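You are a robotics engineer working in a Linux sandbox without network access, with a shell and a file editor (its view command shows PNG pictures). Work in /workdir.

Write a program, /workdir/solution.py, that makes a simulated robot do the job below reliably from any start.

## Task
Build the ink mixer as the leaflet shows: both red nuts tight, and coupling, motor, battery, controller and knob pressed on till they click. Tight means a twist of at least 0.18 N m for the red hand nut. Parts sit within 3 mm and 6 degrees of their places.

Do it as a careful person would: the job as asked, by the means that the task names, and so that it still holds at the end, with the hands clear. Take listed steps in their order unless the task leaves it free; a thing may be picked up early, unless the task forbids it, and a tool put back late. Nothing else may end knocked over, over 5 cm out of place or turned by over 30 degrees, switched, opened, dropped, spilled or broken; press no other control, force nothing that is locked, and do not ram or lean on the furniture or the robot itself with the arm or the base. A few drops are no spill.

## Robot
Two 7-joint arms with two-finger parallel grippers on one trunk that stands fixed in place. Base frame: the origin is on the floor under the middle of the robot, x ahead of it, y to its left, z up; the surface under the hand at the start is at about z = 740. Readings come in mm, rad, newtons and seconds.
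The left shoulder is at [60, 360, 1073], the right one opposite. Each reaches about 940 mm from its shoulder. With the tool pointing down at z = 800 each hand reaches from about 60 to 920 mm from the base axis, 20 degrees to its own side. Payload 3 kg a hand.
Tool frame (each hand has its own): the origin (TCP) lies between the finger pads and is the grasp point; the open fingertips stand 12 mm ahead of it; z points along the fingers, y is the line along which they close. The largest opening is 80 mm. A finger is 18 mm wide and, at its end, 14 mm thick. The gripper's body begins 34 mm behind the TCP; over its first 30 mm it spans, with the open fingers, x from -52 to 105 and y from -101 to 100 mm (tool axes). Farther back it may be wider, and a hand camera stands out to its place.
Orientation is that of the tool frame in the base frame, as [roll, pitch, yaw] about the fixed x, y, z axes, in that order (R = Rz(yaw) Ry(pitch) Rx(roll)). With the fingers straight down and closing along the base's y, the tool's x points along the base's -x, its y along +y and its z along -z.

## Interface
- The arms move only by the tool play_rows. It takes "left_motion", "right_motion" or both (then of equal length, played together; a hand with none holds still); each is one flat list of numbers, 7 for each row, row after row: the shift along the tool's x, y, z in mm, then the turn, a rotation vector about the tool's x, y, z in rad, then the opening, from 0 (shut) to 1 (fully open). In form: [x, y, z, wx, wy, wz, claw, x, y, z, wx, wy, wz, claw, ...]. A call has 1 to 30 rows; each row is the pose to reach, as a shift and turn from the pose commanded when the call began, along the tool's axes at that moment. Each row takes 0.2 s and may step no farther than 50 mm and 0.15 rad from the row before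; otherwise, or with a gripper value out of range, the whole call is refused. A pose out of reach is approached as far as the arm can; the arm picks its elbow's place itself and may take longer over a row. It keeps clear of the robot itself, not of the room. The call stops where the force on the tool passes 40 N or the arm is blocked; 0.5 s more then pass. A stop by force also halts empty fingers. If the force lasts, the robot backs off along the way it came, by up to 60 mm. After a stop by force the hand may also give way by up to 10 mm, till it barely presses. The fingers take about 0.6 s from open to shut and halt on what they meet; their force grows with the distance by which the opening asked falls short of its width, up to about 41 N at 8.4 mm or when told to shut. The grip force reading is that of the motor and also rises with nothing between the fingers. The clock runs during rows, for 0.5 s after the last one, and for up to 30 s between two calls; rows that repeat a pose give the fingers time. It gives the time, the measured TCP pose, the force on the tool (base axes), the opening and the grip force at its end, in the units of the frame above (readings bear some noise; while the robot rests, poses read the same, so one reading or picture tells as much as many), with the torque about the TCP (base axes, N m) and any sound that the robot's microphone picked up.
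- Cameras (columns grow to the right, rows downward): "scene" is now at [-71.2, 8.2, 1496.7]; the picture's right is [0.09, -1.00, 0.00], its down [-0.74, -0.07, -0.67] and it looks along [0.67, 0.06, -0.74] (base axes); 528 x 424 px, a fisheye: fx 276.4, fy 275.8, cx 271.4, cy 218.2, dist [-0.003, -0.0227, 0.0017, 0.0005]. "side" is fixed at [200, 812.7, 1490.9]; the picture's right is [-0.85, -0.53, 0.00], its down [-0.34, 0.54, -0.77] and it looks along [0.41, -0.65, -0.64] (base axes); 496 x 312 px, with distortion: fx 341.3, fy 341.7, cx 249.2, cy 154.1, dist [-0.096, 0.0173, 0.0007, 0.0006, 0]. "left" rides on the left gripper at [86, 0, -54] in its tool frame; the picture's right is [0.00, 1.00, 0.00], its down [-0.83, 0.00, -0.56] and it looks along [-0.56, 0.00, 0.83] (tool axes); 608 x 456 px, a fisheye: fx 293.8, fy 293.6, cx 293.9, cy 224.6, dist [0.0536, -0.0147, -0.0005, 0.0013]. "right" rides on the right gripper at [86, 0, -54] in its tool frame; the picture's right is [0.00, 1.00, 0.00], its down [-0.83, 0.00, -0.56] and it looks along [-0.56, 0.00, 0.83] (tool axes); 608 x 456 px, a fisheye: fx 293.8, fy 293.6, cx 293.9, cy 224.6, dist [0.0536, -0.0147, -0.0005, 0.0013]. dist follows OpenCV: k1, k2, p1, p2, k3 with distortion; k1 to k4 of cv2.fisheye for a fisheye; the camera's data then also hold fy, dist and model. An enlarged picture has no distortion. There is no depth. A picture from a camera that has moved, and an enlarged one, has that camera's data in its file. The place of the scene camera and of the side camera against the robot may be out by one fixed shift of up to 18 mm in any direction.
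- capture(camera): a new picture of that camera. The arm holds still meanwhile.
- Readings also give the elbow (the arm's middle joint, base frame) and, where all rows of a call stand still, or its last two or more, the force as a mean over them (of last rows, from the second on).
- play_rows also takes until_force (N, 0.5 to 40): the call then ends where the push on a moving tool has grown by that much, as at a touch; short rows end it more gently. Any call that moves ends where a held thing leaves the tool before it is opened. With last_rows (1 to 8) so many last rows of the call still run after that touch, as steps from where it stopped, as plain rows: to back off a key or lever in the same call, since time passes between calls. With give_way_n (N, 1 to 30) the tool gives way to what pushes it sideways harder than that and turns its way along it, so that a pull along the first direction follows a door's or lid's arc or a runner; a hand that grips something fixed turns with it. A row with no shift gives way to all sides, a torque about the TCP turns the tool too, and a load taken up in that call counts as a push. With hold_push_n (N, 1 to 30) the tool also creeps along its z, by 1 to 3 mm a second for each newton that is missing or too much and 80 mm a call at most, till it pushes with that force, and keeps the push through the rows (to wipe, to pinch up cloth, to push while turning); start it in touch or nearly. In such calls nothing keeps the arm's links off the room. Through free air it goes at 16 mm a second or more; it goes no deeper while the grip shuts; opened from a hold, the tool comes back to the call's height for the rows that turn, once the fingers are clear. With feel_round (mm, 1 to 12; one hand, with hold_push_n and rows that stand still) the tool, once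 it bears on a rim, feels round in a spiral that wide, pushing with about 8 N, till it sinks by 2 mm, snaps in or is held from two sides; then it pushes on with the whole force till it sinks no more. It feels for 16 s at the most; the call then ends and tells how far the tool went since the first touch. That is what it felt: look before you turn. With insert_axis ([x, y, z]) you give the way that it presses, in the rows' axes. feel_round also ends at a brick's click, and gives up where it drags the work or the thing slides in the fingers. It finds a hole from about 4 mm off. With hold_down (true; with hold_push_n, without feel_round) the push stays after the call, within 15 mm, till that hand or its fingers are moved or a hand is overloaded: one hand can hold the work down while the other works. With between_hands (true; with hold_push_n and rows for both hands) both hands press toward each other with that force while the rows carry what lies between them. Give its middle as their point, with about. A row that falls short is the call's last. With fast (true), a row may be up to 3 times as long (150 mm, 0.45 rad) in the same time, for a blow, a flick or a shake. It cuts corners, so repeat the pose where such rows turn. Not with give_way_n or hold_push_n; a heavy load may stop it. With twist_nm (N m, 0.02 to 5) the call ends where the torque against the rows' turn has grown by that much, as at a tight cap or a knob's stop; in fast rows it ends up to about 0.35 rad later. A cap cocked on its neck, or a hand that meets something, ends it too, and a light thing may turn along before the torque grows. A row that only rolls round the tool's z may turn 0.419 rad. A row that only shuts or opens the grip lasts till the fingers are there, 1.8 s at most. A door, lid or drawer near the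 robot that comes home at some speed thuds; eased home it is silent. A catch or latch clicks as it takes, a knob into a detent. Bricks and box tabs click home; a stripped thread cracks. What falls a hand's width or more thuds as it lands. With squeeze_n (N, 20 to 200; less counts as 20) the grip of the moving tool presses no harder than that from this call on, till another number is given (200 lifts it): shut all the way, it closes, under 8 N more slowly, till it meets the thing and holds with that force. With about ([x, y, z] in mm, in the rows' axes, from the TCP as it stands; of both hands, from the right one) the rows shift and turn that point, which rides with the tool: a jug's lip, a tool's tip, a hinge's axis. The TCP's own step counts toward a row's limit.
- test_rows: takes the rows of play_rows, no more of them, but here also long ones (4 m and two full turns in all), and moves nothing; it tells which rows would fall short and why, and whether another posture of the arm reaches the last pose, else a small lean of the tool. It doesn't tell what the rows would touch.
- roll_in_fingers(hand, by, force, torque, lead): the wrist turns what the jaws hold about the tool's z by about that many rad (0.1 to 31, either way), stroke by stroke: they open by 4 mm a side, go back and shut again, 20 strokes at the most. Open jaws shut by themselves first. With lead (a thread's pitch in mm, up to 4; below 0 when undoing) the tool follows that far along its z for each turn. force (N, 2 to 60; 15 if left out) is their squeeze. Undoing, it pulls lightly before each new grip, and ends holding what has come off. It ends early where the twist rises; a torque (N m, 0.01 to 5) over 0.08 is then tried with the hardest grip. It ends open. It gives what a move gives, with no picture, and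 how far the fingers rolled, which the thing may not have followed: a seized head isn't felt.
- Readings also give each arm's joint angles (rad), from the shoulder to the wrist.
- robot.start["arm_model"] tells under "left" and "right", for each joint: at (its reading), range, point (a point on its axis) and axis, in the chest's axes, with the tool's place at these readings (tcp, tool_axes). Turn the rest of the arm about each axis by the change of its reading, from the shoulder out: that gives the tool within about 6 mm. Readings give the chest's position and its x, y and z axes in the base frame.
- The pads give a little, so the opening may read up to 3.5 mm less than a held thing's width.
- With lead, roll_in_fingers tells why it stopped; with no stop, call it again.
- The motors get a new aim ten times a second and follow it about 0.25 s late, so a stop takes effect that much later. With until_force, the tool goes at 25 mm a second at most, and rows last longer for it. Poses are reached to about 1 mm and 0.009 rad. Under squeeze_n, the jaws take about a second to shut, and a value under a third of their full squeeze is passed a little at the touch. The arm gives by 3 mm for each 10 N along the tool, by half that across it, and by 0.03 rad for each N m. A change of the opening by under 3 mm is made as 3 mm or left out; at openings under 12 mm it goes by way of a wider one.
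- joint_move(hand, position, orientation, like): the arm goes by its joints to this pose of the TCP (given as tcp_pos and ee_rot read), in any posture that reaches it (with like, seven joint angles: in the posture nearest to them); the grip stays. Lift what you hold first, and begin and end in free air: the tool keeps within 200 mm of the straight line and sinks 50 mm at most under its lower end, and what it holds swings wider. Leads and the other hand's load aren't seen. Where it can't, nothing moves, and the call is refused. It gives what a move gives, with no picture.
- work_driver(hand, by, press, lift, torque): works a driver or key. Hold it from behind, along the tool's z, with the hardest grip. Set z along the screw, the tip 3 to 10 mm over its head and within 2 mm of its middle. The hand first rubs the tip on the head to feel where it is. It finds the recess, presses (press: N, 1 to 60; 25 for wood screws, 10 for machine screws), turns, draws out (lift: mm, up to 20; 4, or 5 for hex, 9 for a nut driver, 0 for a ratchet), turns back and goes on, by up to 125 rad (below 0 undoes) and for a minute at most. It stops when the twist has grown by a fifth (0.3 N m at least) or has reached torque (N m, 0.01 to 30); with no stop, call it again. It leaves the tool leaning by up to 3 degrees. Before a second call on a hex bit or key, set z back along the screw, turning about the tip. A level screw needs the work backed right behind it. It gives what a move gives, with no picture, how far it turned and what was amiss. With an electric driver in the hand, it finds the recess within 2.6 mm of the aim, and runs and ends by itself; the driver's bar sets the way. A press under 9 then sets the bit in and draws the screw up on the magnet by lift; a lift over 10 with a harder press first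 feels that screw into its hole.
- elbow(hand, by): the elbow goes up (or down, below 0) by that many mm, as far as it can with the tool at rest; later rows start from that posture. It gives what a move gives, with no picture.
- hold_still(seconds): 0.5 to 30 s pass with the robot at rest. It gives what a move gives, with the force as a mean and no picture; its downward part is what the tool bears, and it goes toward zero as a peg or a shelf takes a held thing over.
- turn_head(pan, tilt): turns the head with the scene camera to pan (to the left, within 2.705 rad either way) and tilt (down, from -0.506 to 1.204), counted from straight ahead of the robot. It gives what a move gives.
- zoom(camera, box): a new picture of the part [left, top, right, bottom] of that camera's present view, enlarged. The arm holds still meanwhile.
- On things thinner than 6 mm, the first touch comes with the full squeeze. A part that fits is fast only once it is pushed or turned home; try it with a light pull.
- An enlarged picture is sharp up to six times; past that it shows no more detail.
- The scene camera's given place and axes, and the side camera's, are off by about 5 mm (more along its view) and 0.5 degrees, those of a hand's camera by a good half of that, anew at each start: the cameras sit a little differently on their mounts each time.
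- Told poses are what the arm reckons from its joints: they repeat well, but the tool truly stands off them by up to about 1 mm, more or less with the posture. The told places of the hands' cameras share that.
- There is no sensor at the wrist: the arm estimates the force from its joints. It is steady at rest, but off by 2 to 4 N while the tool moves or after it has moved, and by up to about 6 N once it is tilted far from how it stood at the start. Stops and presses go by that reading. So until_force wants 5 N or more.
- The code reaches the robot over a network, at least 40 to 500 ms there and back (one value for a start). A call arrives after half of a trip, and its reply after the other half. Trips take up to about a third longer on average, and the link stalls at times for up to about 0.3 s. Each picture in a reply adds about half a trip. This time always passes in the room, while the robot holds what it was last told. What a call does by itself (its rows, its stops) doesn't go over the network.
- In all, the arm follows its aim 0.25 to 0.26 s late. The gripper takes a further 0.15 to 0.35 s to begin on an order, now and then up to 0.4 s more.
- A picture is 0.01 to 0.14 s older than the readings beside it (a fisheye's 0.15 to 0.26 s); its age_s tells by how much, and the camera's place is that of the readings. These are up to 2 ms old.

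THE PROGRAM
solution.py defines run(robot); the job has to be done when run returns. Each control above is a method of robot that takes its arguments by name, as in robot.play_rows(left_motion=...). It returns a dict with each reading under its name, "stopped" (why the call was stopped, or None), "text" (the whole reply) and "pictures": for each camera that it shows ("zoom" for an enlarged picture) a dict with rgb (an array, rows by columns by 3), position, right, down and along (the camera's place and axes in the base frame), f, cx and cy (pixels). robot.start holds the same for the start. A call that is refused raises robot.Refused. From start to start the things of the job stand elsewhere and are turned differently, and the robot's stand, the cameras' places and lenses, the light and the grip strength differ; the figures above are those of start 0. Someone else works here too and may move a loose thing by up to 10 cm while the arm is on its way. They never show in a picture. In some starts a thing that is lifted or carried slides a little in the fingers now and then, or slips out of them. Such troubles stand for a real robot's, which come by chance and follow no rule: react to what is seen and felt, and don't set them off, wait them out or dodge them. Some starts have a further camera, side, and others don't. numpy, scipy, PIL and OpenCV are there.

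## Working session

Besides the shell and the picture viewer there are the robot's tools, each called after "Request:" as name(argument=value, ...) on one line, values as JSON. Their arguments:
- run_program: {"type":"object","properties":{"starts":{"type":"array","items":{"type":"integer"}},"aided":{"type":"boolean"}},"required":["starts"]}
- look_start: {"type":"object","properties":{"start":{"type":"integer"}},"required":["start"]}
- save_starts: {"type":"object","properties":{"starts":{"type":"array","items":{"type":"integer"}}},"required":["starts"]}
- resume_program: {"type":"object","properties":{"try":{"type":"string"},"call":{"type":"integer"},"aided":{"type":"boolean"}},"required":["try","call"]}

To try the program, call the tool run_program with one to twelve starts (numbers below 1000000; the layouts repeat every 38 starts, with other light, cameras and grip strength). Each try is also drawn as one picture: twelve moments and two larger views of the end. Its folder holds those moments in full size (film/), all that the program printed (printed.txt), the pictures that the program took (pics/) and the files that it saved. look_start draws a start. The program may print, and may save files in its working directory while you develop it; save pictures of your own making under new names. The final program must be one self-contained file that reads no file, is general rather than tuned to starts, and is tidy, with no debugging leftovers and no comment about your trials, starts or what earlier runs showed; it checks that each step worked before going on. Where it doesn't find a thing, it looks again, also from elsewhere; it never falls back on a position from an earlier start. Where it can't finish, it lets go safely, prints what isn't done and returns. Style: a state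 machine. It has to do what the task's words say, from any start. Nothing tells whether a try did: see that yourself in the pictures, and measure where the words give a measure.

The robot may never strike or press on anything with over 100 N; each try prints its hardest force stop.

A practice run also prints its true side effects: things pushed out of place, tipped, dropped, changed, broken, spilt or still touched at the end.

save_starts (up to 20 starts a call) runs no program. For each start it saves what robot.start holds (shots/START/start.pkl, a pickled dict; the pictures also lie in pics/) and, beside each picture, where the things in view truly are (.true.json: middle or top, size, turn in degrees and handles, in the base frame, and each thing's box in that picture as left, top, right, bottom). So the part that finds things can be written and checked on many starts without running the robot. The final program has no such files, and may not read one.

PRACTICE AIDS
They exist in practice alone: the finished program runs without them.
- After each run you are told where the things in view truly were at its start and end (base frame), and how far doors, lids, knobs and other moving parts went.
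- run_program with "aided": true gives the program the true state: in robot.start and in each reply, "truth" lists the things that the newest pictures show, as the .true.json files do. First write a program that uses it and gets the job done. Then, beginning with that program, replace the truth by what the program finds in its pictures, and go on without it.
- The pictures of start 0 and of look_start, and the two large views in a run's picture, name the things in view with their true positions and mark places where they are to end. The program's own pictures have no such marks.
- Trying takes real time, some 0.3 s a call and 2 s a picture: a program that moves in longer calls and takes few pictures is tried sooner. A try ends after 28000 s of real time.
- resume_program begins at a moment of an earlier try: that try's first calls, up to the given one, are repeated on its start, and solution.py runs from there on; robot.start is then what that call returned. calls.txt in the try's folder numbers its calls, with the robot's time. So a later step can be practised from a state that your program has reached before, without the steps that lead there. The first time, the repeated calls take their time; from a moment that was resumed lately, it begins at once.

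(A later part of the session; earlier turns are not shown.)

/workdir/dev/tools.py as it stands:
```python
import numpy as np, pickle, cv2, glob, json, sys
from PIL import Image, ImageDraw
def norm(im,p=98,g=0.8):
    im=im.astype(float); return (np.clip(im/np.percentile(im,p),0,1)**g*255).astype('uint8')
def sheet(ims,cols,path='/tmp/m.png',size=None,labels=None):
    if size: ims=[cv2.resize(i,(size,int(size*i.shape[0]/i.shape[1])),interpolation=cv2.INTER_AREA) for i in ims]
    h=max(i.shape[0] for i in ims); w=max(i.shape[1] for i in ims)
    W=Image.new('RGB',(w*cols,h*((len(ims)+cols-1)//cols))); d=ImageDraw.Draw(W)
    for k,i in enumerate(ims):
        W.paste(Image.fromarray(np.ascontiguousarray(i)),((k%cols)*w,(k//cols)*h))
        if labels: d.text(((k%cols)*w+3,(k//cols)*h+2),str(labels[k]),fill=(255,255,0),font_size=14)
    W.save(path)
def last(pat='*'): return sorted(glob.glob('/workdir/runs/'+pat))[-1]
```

View /tmp/m0.png

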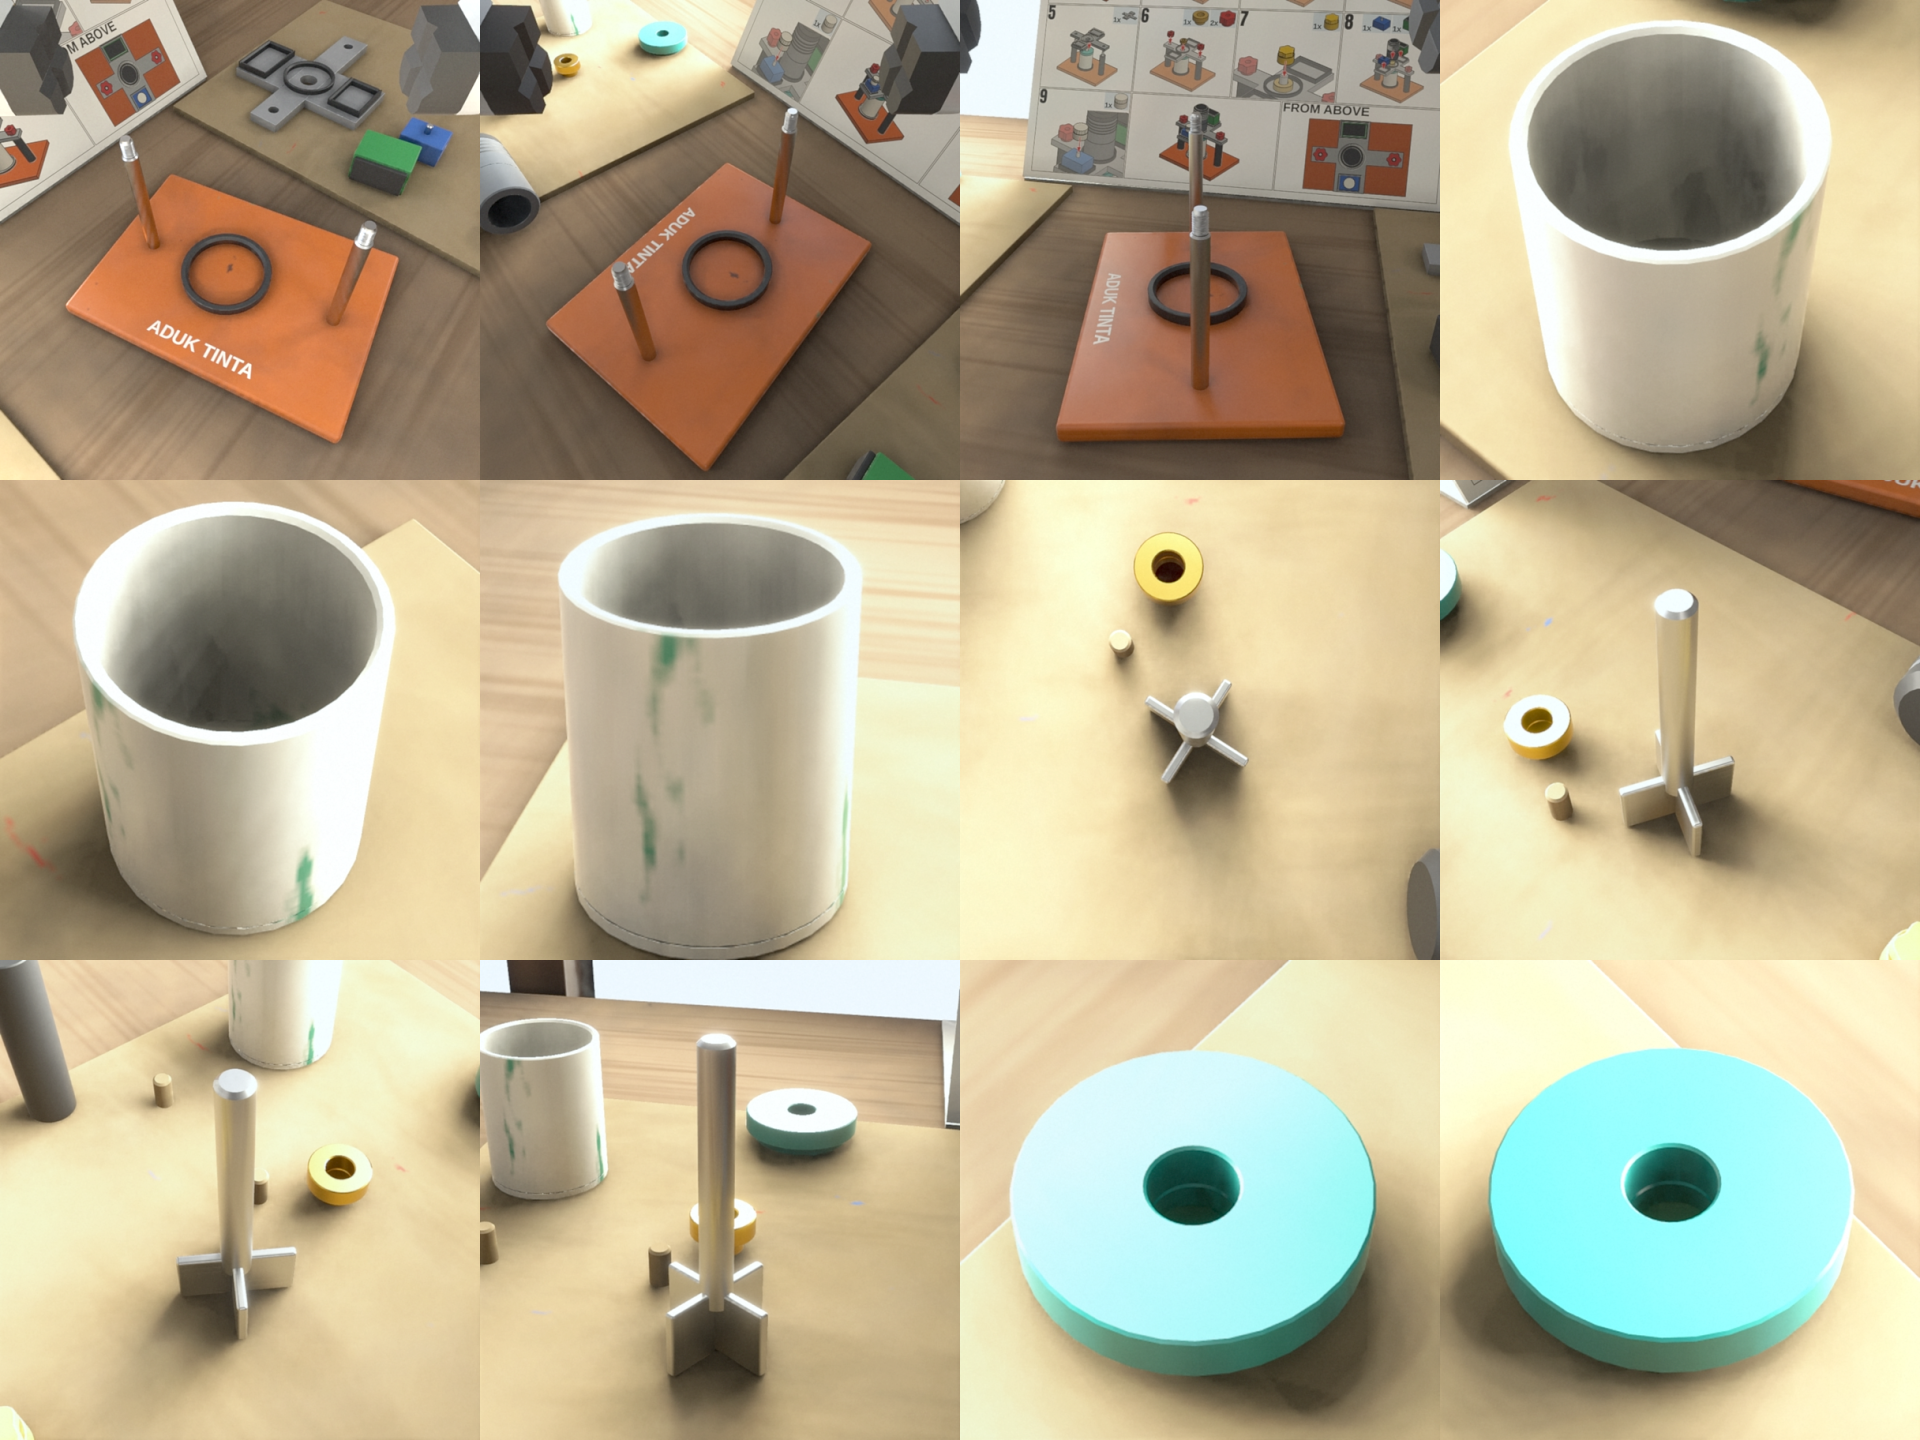

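View /tmp/m1.png

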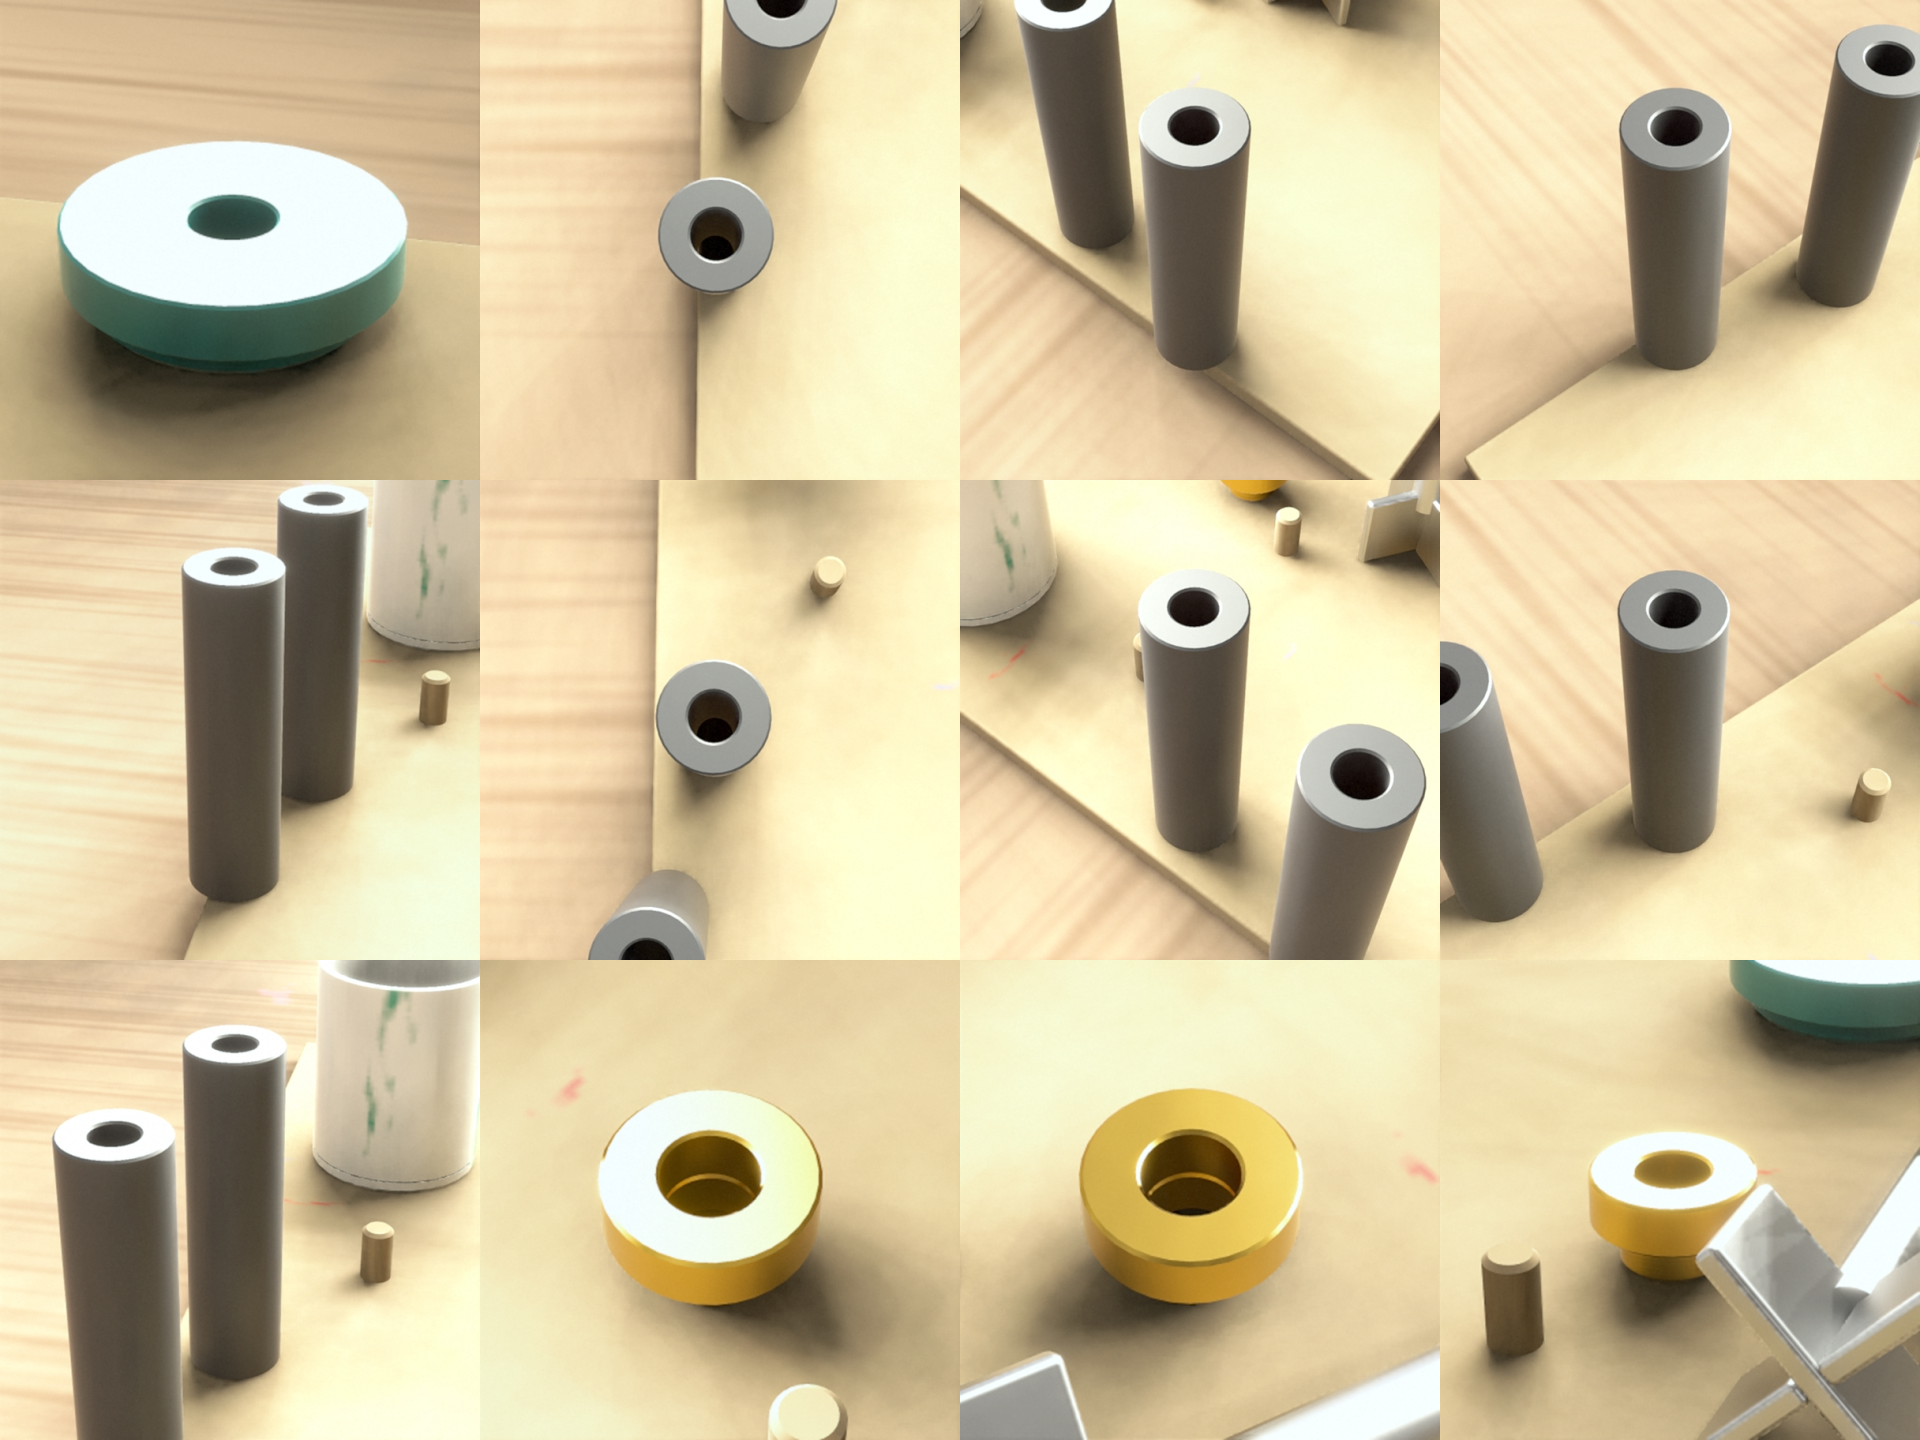

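View /tmp/m2.png

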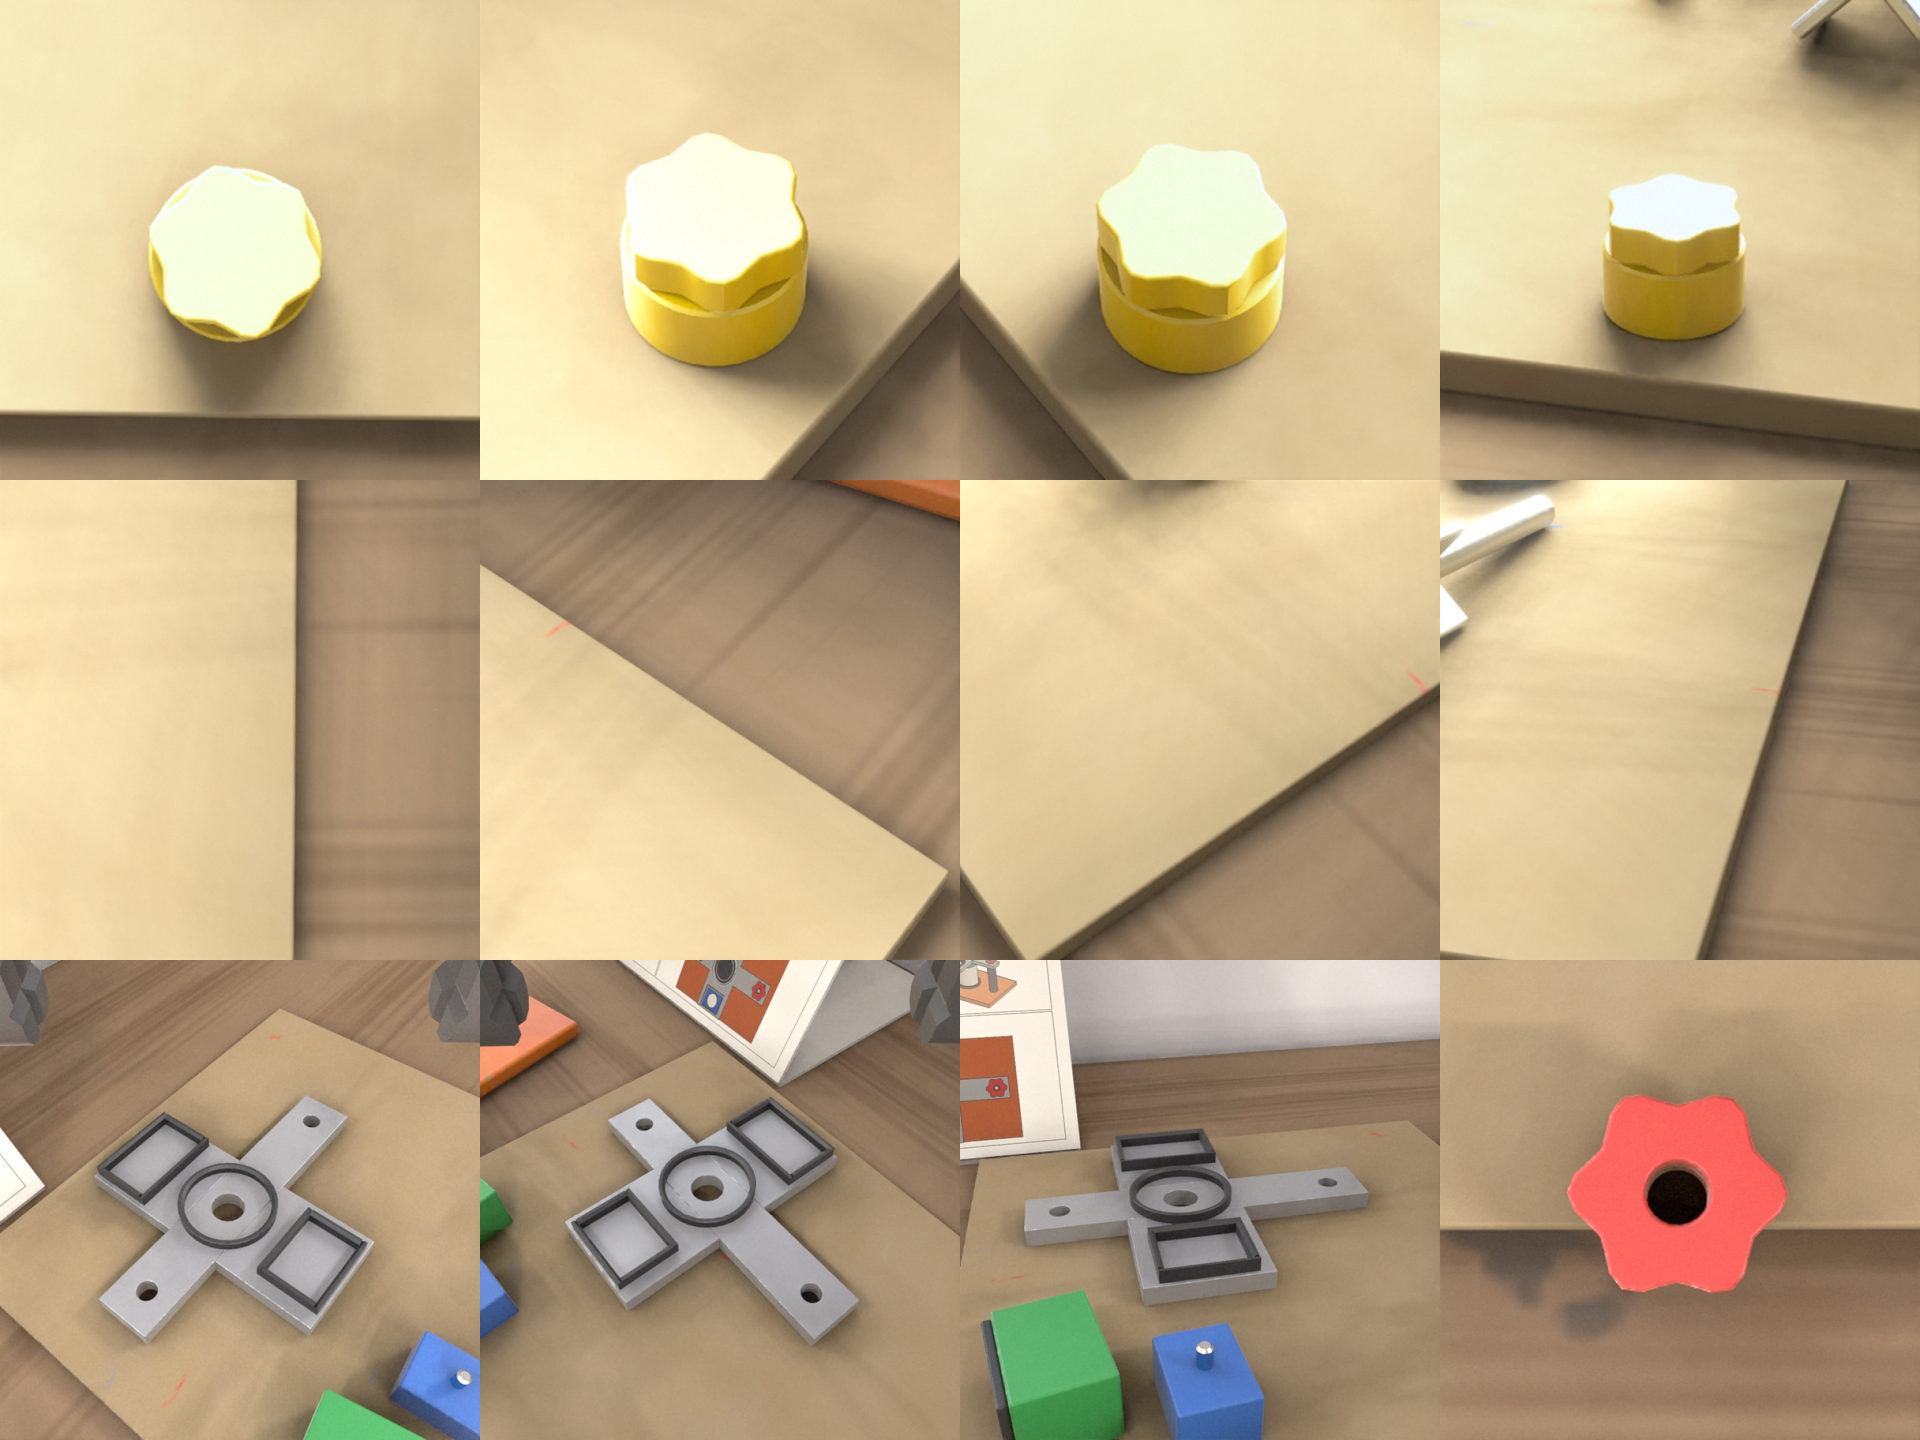

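View /tmp/m3.png

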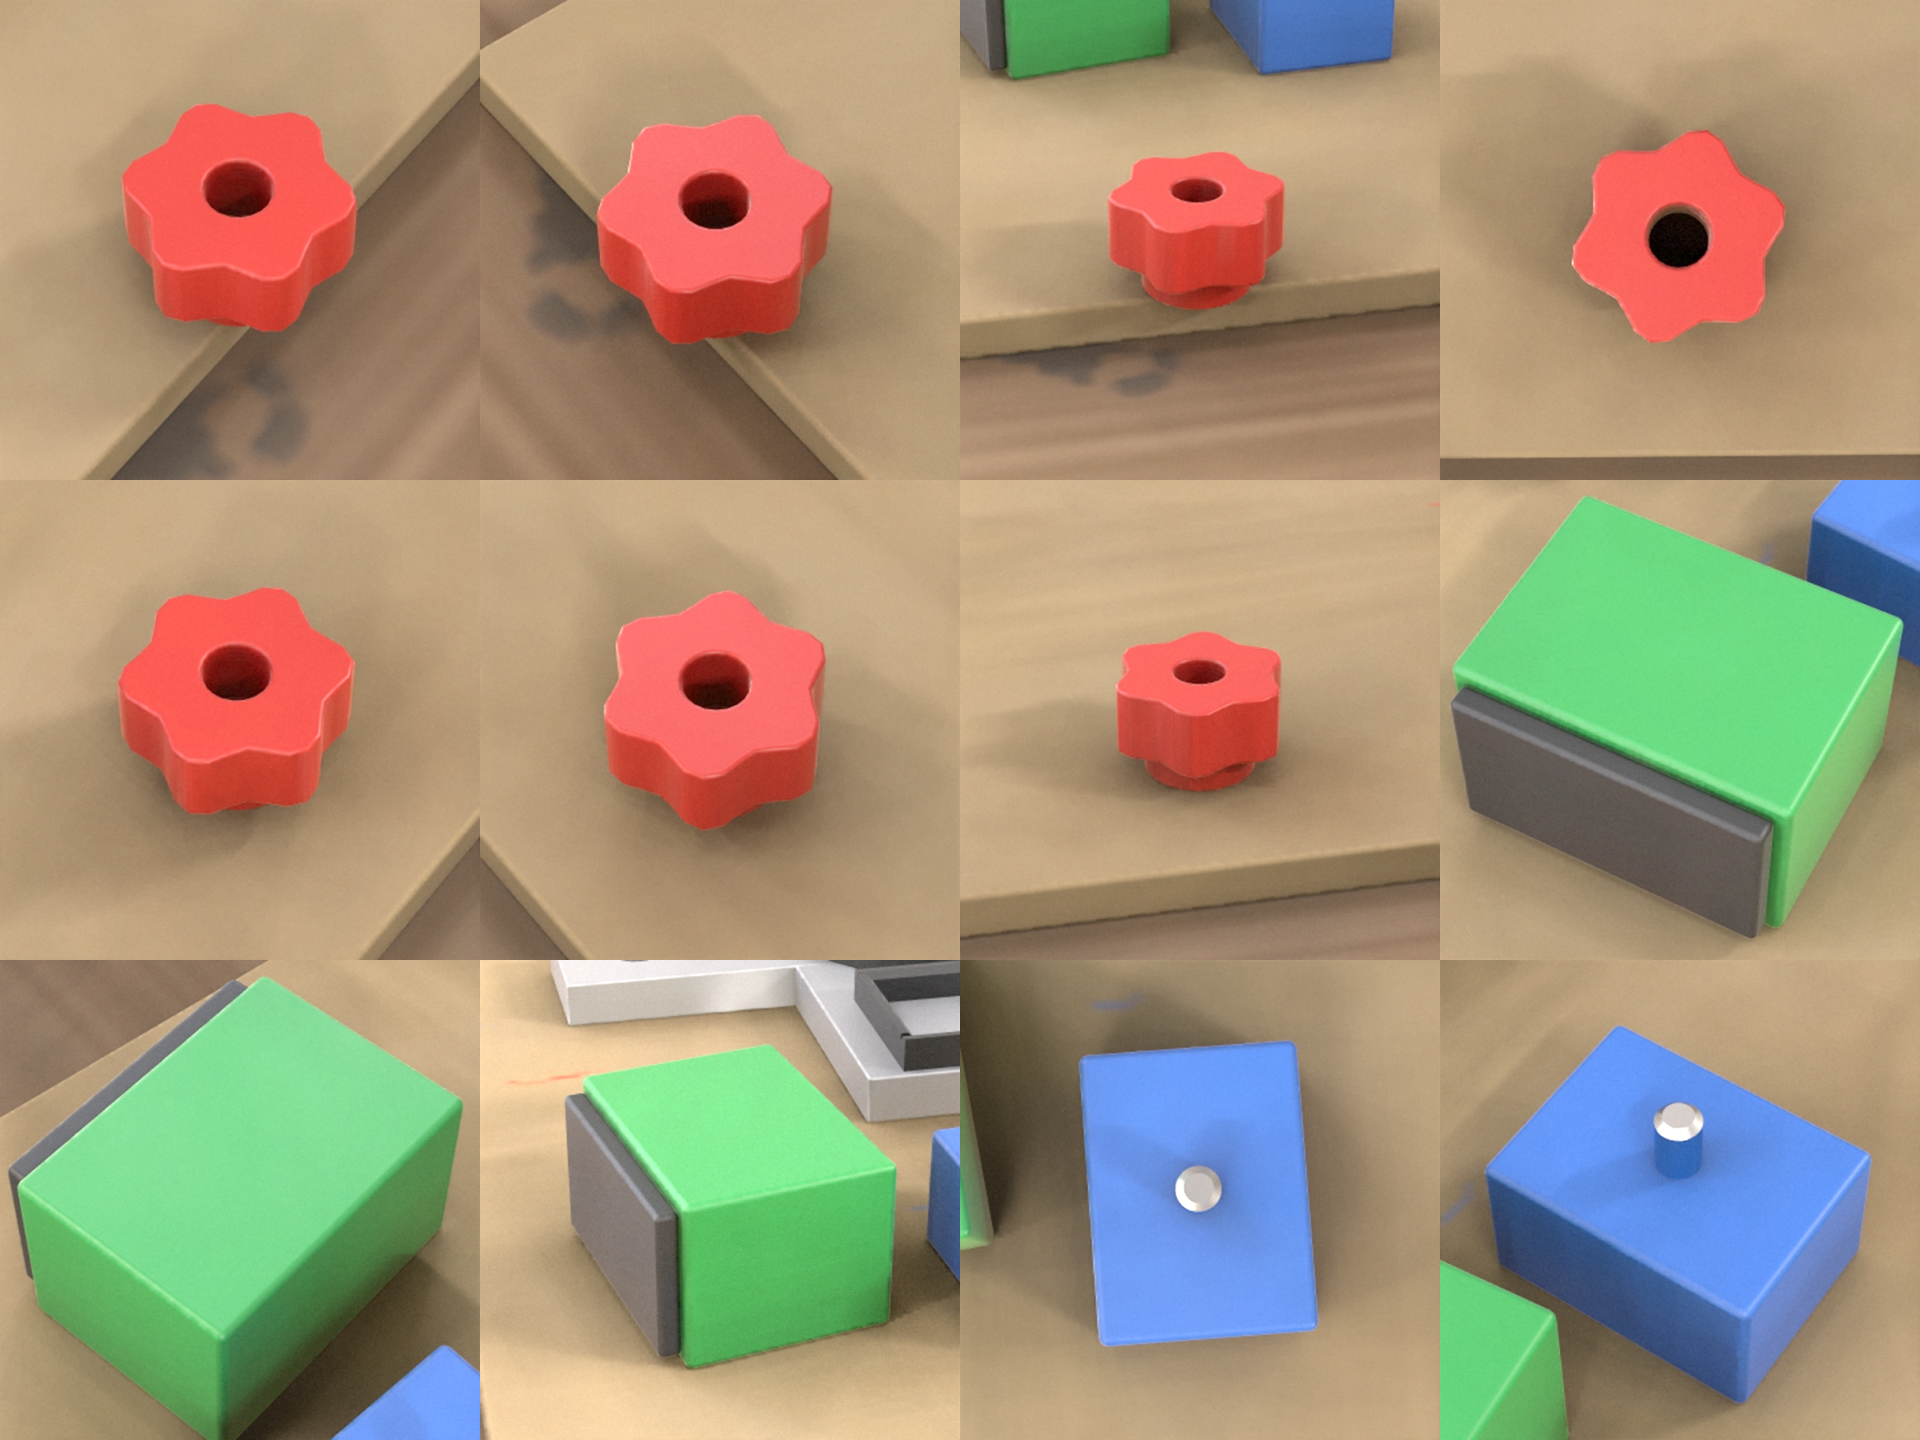

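```bash
cd /workdir
python3 - <<'E'
import sys; sys.path.insert(0,'dev')
from tools import *
from xlib import *
o=pickle.load(open('runs/006_start0/out.pkl','rb'))
for i,(h,t,p,r) in enumerate(o[:40]):
    if i<7 or 24<i<34: print(i,h,t if t=='cal' else t['name'],r[h+'_tcp_pos'],r[h+'_joint angles'],r[h+'_elbow'],r['stopped'])
# camera in tool frame, as told
for i in (0,1,2,3,39,40,41):
    h,t,p,r=o[i]; R=Ro.from_euler('xyz',r[h+'_ee_rot']).as_matrix()
    print(h,(R.T@(p['position']-r[h+'_tcp_pos'])).round(2),(R.T@p['along']).round(4),(R.T@p['right']).round(4),p['f'],p['cx'],p['cy'])
print(o[0][3]['truth'] if 'truth' in o[0][3] else None)
sheet([norm(p['rgb'][::-1,::-1],99.5,.75) for h,t,p,r in o[62:68]]+[o[i][2]['rgb'] for i in (0,1,14,31,32,43)],4,size=400)
E
```

```text
0 left cal [500.8, 180.8, 901.3] [0.401, 0.075, -0.016, 2.477, 0.012, 0.59, 0.379] [158.0, 320.0, 1381.9] None
1 left cal [538.3, 124.6, 902.1] [1.309, 0.323, -0.845, 2.267, 0.375, 0.693, 1.395] [159.0, 228.9, 1354.8] None
2 left cal [538.3, 235.3, 901.8] [-0.079, 0.124, 0.328, 2.419, -0.066, 0.602, -0.897] [178.0, 343.1, 1377.0] None
3 left cal [583.9, 180.0, 911.1] [0.75, 0.55, -0.536, 1.765, 0.375, 1.41, 0.052] [253.9, 236.8, 1304.9] None
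4 left cal [414.9, 179.7, 894.2] [0.787, -0.126, -0.447, 2.822, -1.066, 0.194, 1.367] [108.9, 360.9, 1396.1] None
5 left cal [599.8, 135.6, 901.7] [2.358, -1.018, -1.789, 2.002, -1.119, 1.169, -2.913] [314.1, 499.1, 1224.1] None
6 left cal [433.4, 180.2, 1001.6] [0.302, -0.311, 0.147, 2.595, 0.063, 0.853, 0.396] [37.9, 353.9, 1398.8] None
25 left spacer tube [646.7, 589.4, 927.5] [-0.443, 0.407, 0.072, 1.904, -0.002, 0.822, -1.274] [242.9, 441.1, 1331.0] None
26 left spacer tube [647.3, 516.5, 927.1] [0.405, 0.442, -0.702, 1.995, 0.37, 0.812, 0.398] [256.9, 333.1, 1332.0] None
27 left spacer tube [519.9, 520.9, 931.4] [-0.442, -0.007, 0.211, 2.667, 0.682, 0.03, -0.71] [138.1, 377.9, 1390.1] None
28 left shaft bush [721.2, 462.4, 891.4] [-0.223, 0.567, 0.073, 1.747, -0.023, 0.815, -1.047] [294.9, 407.0, 1295.0] None
29 left shaft bush [721.7, 389.3, 891.9] [0.634, 0.723, -0.78, 1.751, 0.6, 0.909, 0.508] [298.1, 257.1, 1271.8] None
30 left shaft bush [593.5, 393.5, 895.4] [0.344, 0.213, -0.382, 2.557, 0.033, -0.068, 0.148] [203.9, 341.1, 1366.0] None
31 left drive coupling [611.0, 415.8, 916.1] [-0.023, 0.524, -0.075, 1.698, -0.009, 1.461, -0.094] [289.1, 371.1, 1306.0] None
32 left drive coupling [549.1, 452.6, 892.9] [-0.543, 0.154, 0.346, 2.414, -0.052, 0.572, -1.063] [181.0, 401.0, 1373.0] None
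33 left drive coupling [548.7, 379.4, 892.9] [1.016, 0.244, -1.021, 2.436, 0.344, 0.585, 0.623] [182.1, 296.0, 1369.0] None
left [ 87.72  -0.69 -54.45] [-5.628e-01  3.000e-04  8.267e-01] [-0.e+00  1.e+00 -5.e-04] 453.1 304.1 302.2
left [ 87.83  -0.48 -54.48] [-5.626e-01 -3.000e-04  8.267e-01] [-1.e-03  1.e+00 -2.e-04] 454.7 304.2 305.3
left [ 87.67  -0.66 -54.53] [-5.608e-01  8.000e-04  8.279e-01] [1.4e-03 1.0e+00 1.0e-04] 453.1 304.3 306.9
left [ 87.66  -0.48 -54.51] [-5.628e-01  1.000e-04  8.266e-01] [-1.e-04  1.e+00 -2.e-04] 455.0 302.4 304.3
right [ 86.3    0.19 -54.1 ] [-0.5611  0.0048  0.8278] [-0.0019  1.     -0.0071] 454.1 302.2 303.1
right [ 86.19   0.32 -53.97] [-5.625e-01  5.000e-04  8.268e-01] [-1.e-04  1.e+00 -8.e-04] 453.3 304.7 304.8
right [ 86.03   0.2  -53.87] [-5.617e-01 -5.000e-04  8.272e-01] [1.e-04 1.e+00 7.e-04] 453.9 301.9 305.0
[{'name': 'mixer stand', 'centre': [709.0, 102.0, 801.0], 'size': [210.0, 150.0, 123.0], 'yaw': -167.0, 'tilt': 0, 'foot_top_z': [740.0, 863.0]}, {'name': 'mixing beaker', 'centre': [799.0, 522.0, 783.0], 'size': [56.0, 56.0, 70.0], 'yaw': 94.0, 'tilt': 0, 'foot_top_z': [748.0, 818.0]}, {'name': 'stirring paddle', 'centre': [684.0, 415.0, 806.0], 'size': [46.0, 46.0, 116.0], 'yaw': -123.0, 'tilt': 0, 'foot_top_z': [748.0, 864.0]}, {'name': 'splash lid', 'centre': [867.0, 407.0, 756.0], 'size': [58.0, 58.0, 16.0], 'yaw': 59.0, 'tilt': 0, 'foot_top_z': [748.0, 764.0]}, {'name': 'spacer tube', 'centre': [625.0, 567.0, 792.0], 'size': [24.0, 24.0, 88.0], 'yaw': -34.0, 'tilt': 0, 'foot_top_z': [748.0, 836.0]}, {'name': 'spacer tube', 'centre': [676.0, 553.0, 792.0], 'size': [24.0, 24.0, 88.0], 'yaw': -61.0, 'tilt': 0, 'foot_top_z': [748.0, 836.0]}, {'name': 'mixer bridge', 'centre': [805.0, -150.0, 756.0], 'size': [186.0, 152.0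, 17.0], 'yaw': -90.0, 'tilt': 0, 'foot_top_z': [748.0, 765.0]}, {'name': 'shaft bush', 'centre': [750.0, 426.0, 756.0], 'size': [28.0, 28.0, 17.0], 'yaw': 81.0, 'tilt': 0, 'foot_top_z': [748.0, 765.0]}, {'name': 'red hand nut', 'centre': [564.0, -79.0, 757.0], 'size': [28.0, 28.0, 18.0], 'yaw': 150.0, 'tilt': 0, 'foot_top_z': [748.0, 766.0]}, {'name': 'red hand nut', 'centre': [591.0, -243.0, 757.0], 'size': [28.0, 28.0, 18.0], 'yaw': 105.0, 'tilt': 0, 'foot_top_z': [748.0, 766.0]}, {'name': 'drive coupling', 'centre': [578.0, 416.0, 757.0], 'size': [24.0, 24.0, 19.0], 'yaw': 74.0, 'tilt': 0, 'foot_top_z': [748.0, 767.0]}, {'name': 'mixer motor', 'centre': [614.0, 288.0, 772.0], 'size': [48.0, 48.0, 84.0], 'yaw': 84.0, 'tilt': 90, 'foot_top_z': [748.0, 796.0]}, {'name': 'battery pack', 'centre': [680.0, -69.0, 763.0], 'size': [50.0, 30.0, 40.0], 'yaw': -170.0, 'tilt': 90, 'foot_top_z': [748.0, 778.0]}, {'name': 'speed controller', 'centre': [665.0, -123.0, 763.0], 'size': [40.0, 30.0, 31.0], 'yaw': -176.0, 'tilt': 0, 'foot_top_z': [748.0, 779.0]}, {'name': 'speed knob', 'centre': [468.0, -173.0, 749.0], 'size': [24.0, 24.0, 18.0], 'yaw': 24.0, 'tilt': 0, 'foot_top_z': [740.0, 758.0]}, {'name': 'yellow t-shirt', 'centre': [475.0, -583.0, 772.0], 'corners': [[357.0, -630.0, 748.0], [430.0, -682.0, 742.0], [574.0, -512.0, 744.0], [526.0, -482.0, 744.0]], 'top_z': 851.0, 'own_corners': [[470.0, -504.0, 741.0], [479.0, -576.0, 741.0], [376.0, -632.0, 741.0], [551.0, -528.0, 741.0]], 'lies_open': 0.21, 'neck': [452.0, -667.0, 745.0]}]
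```

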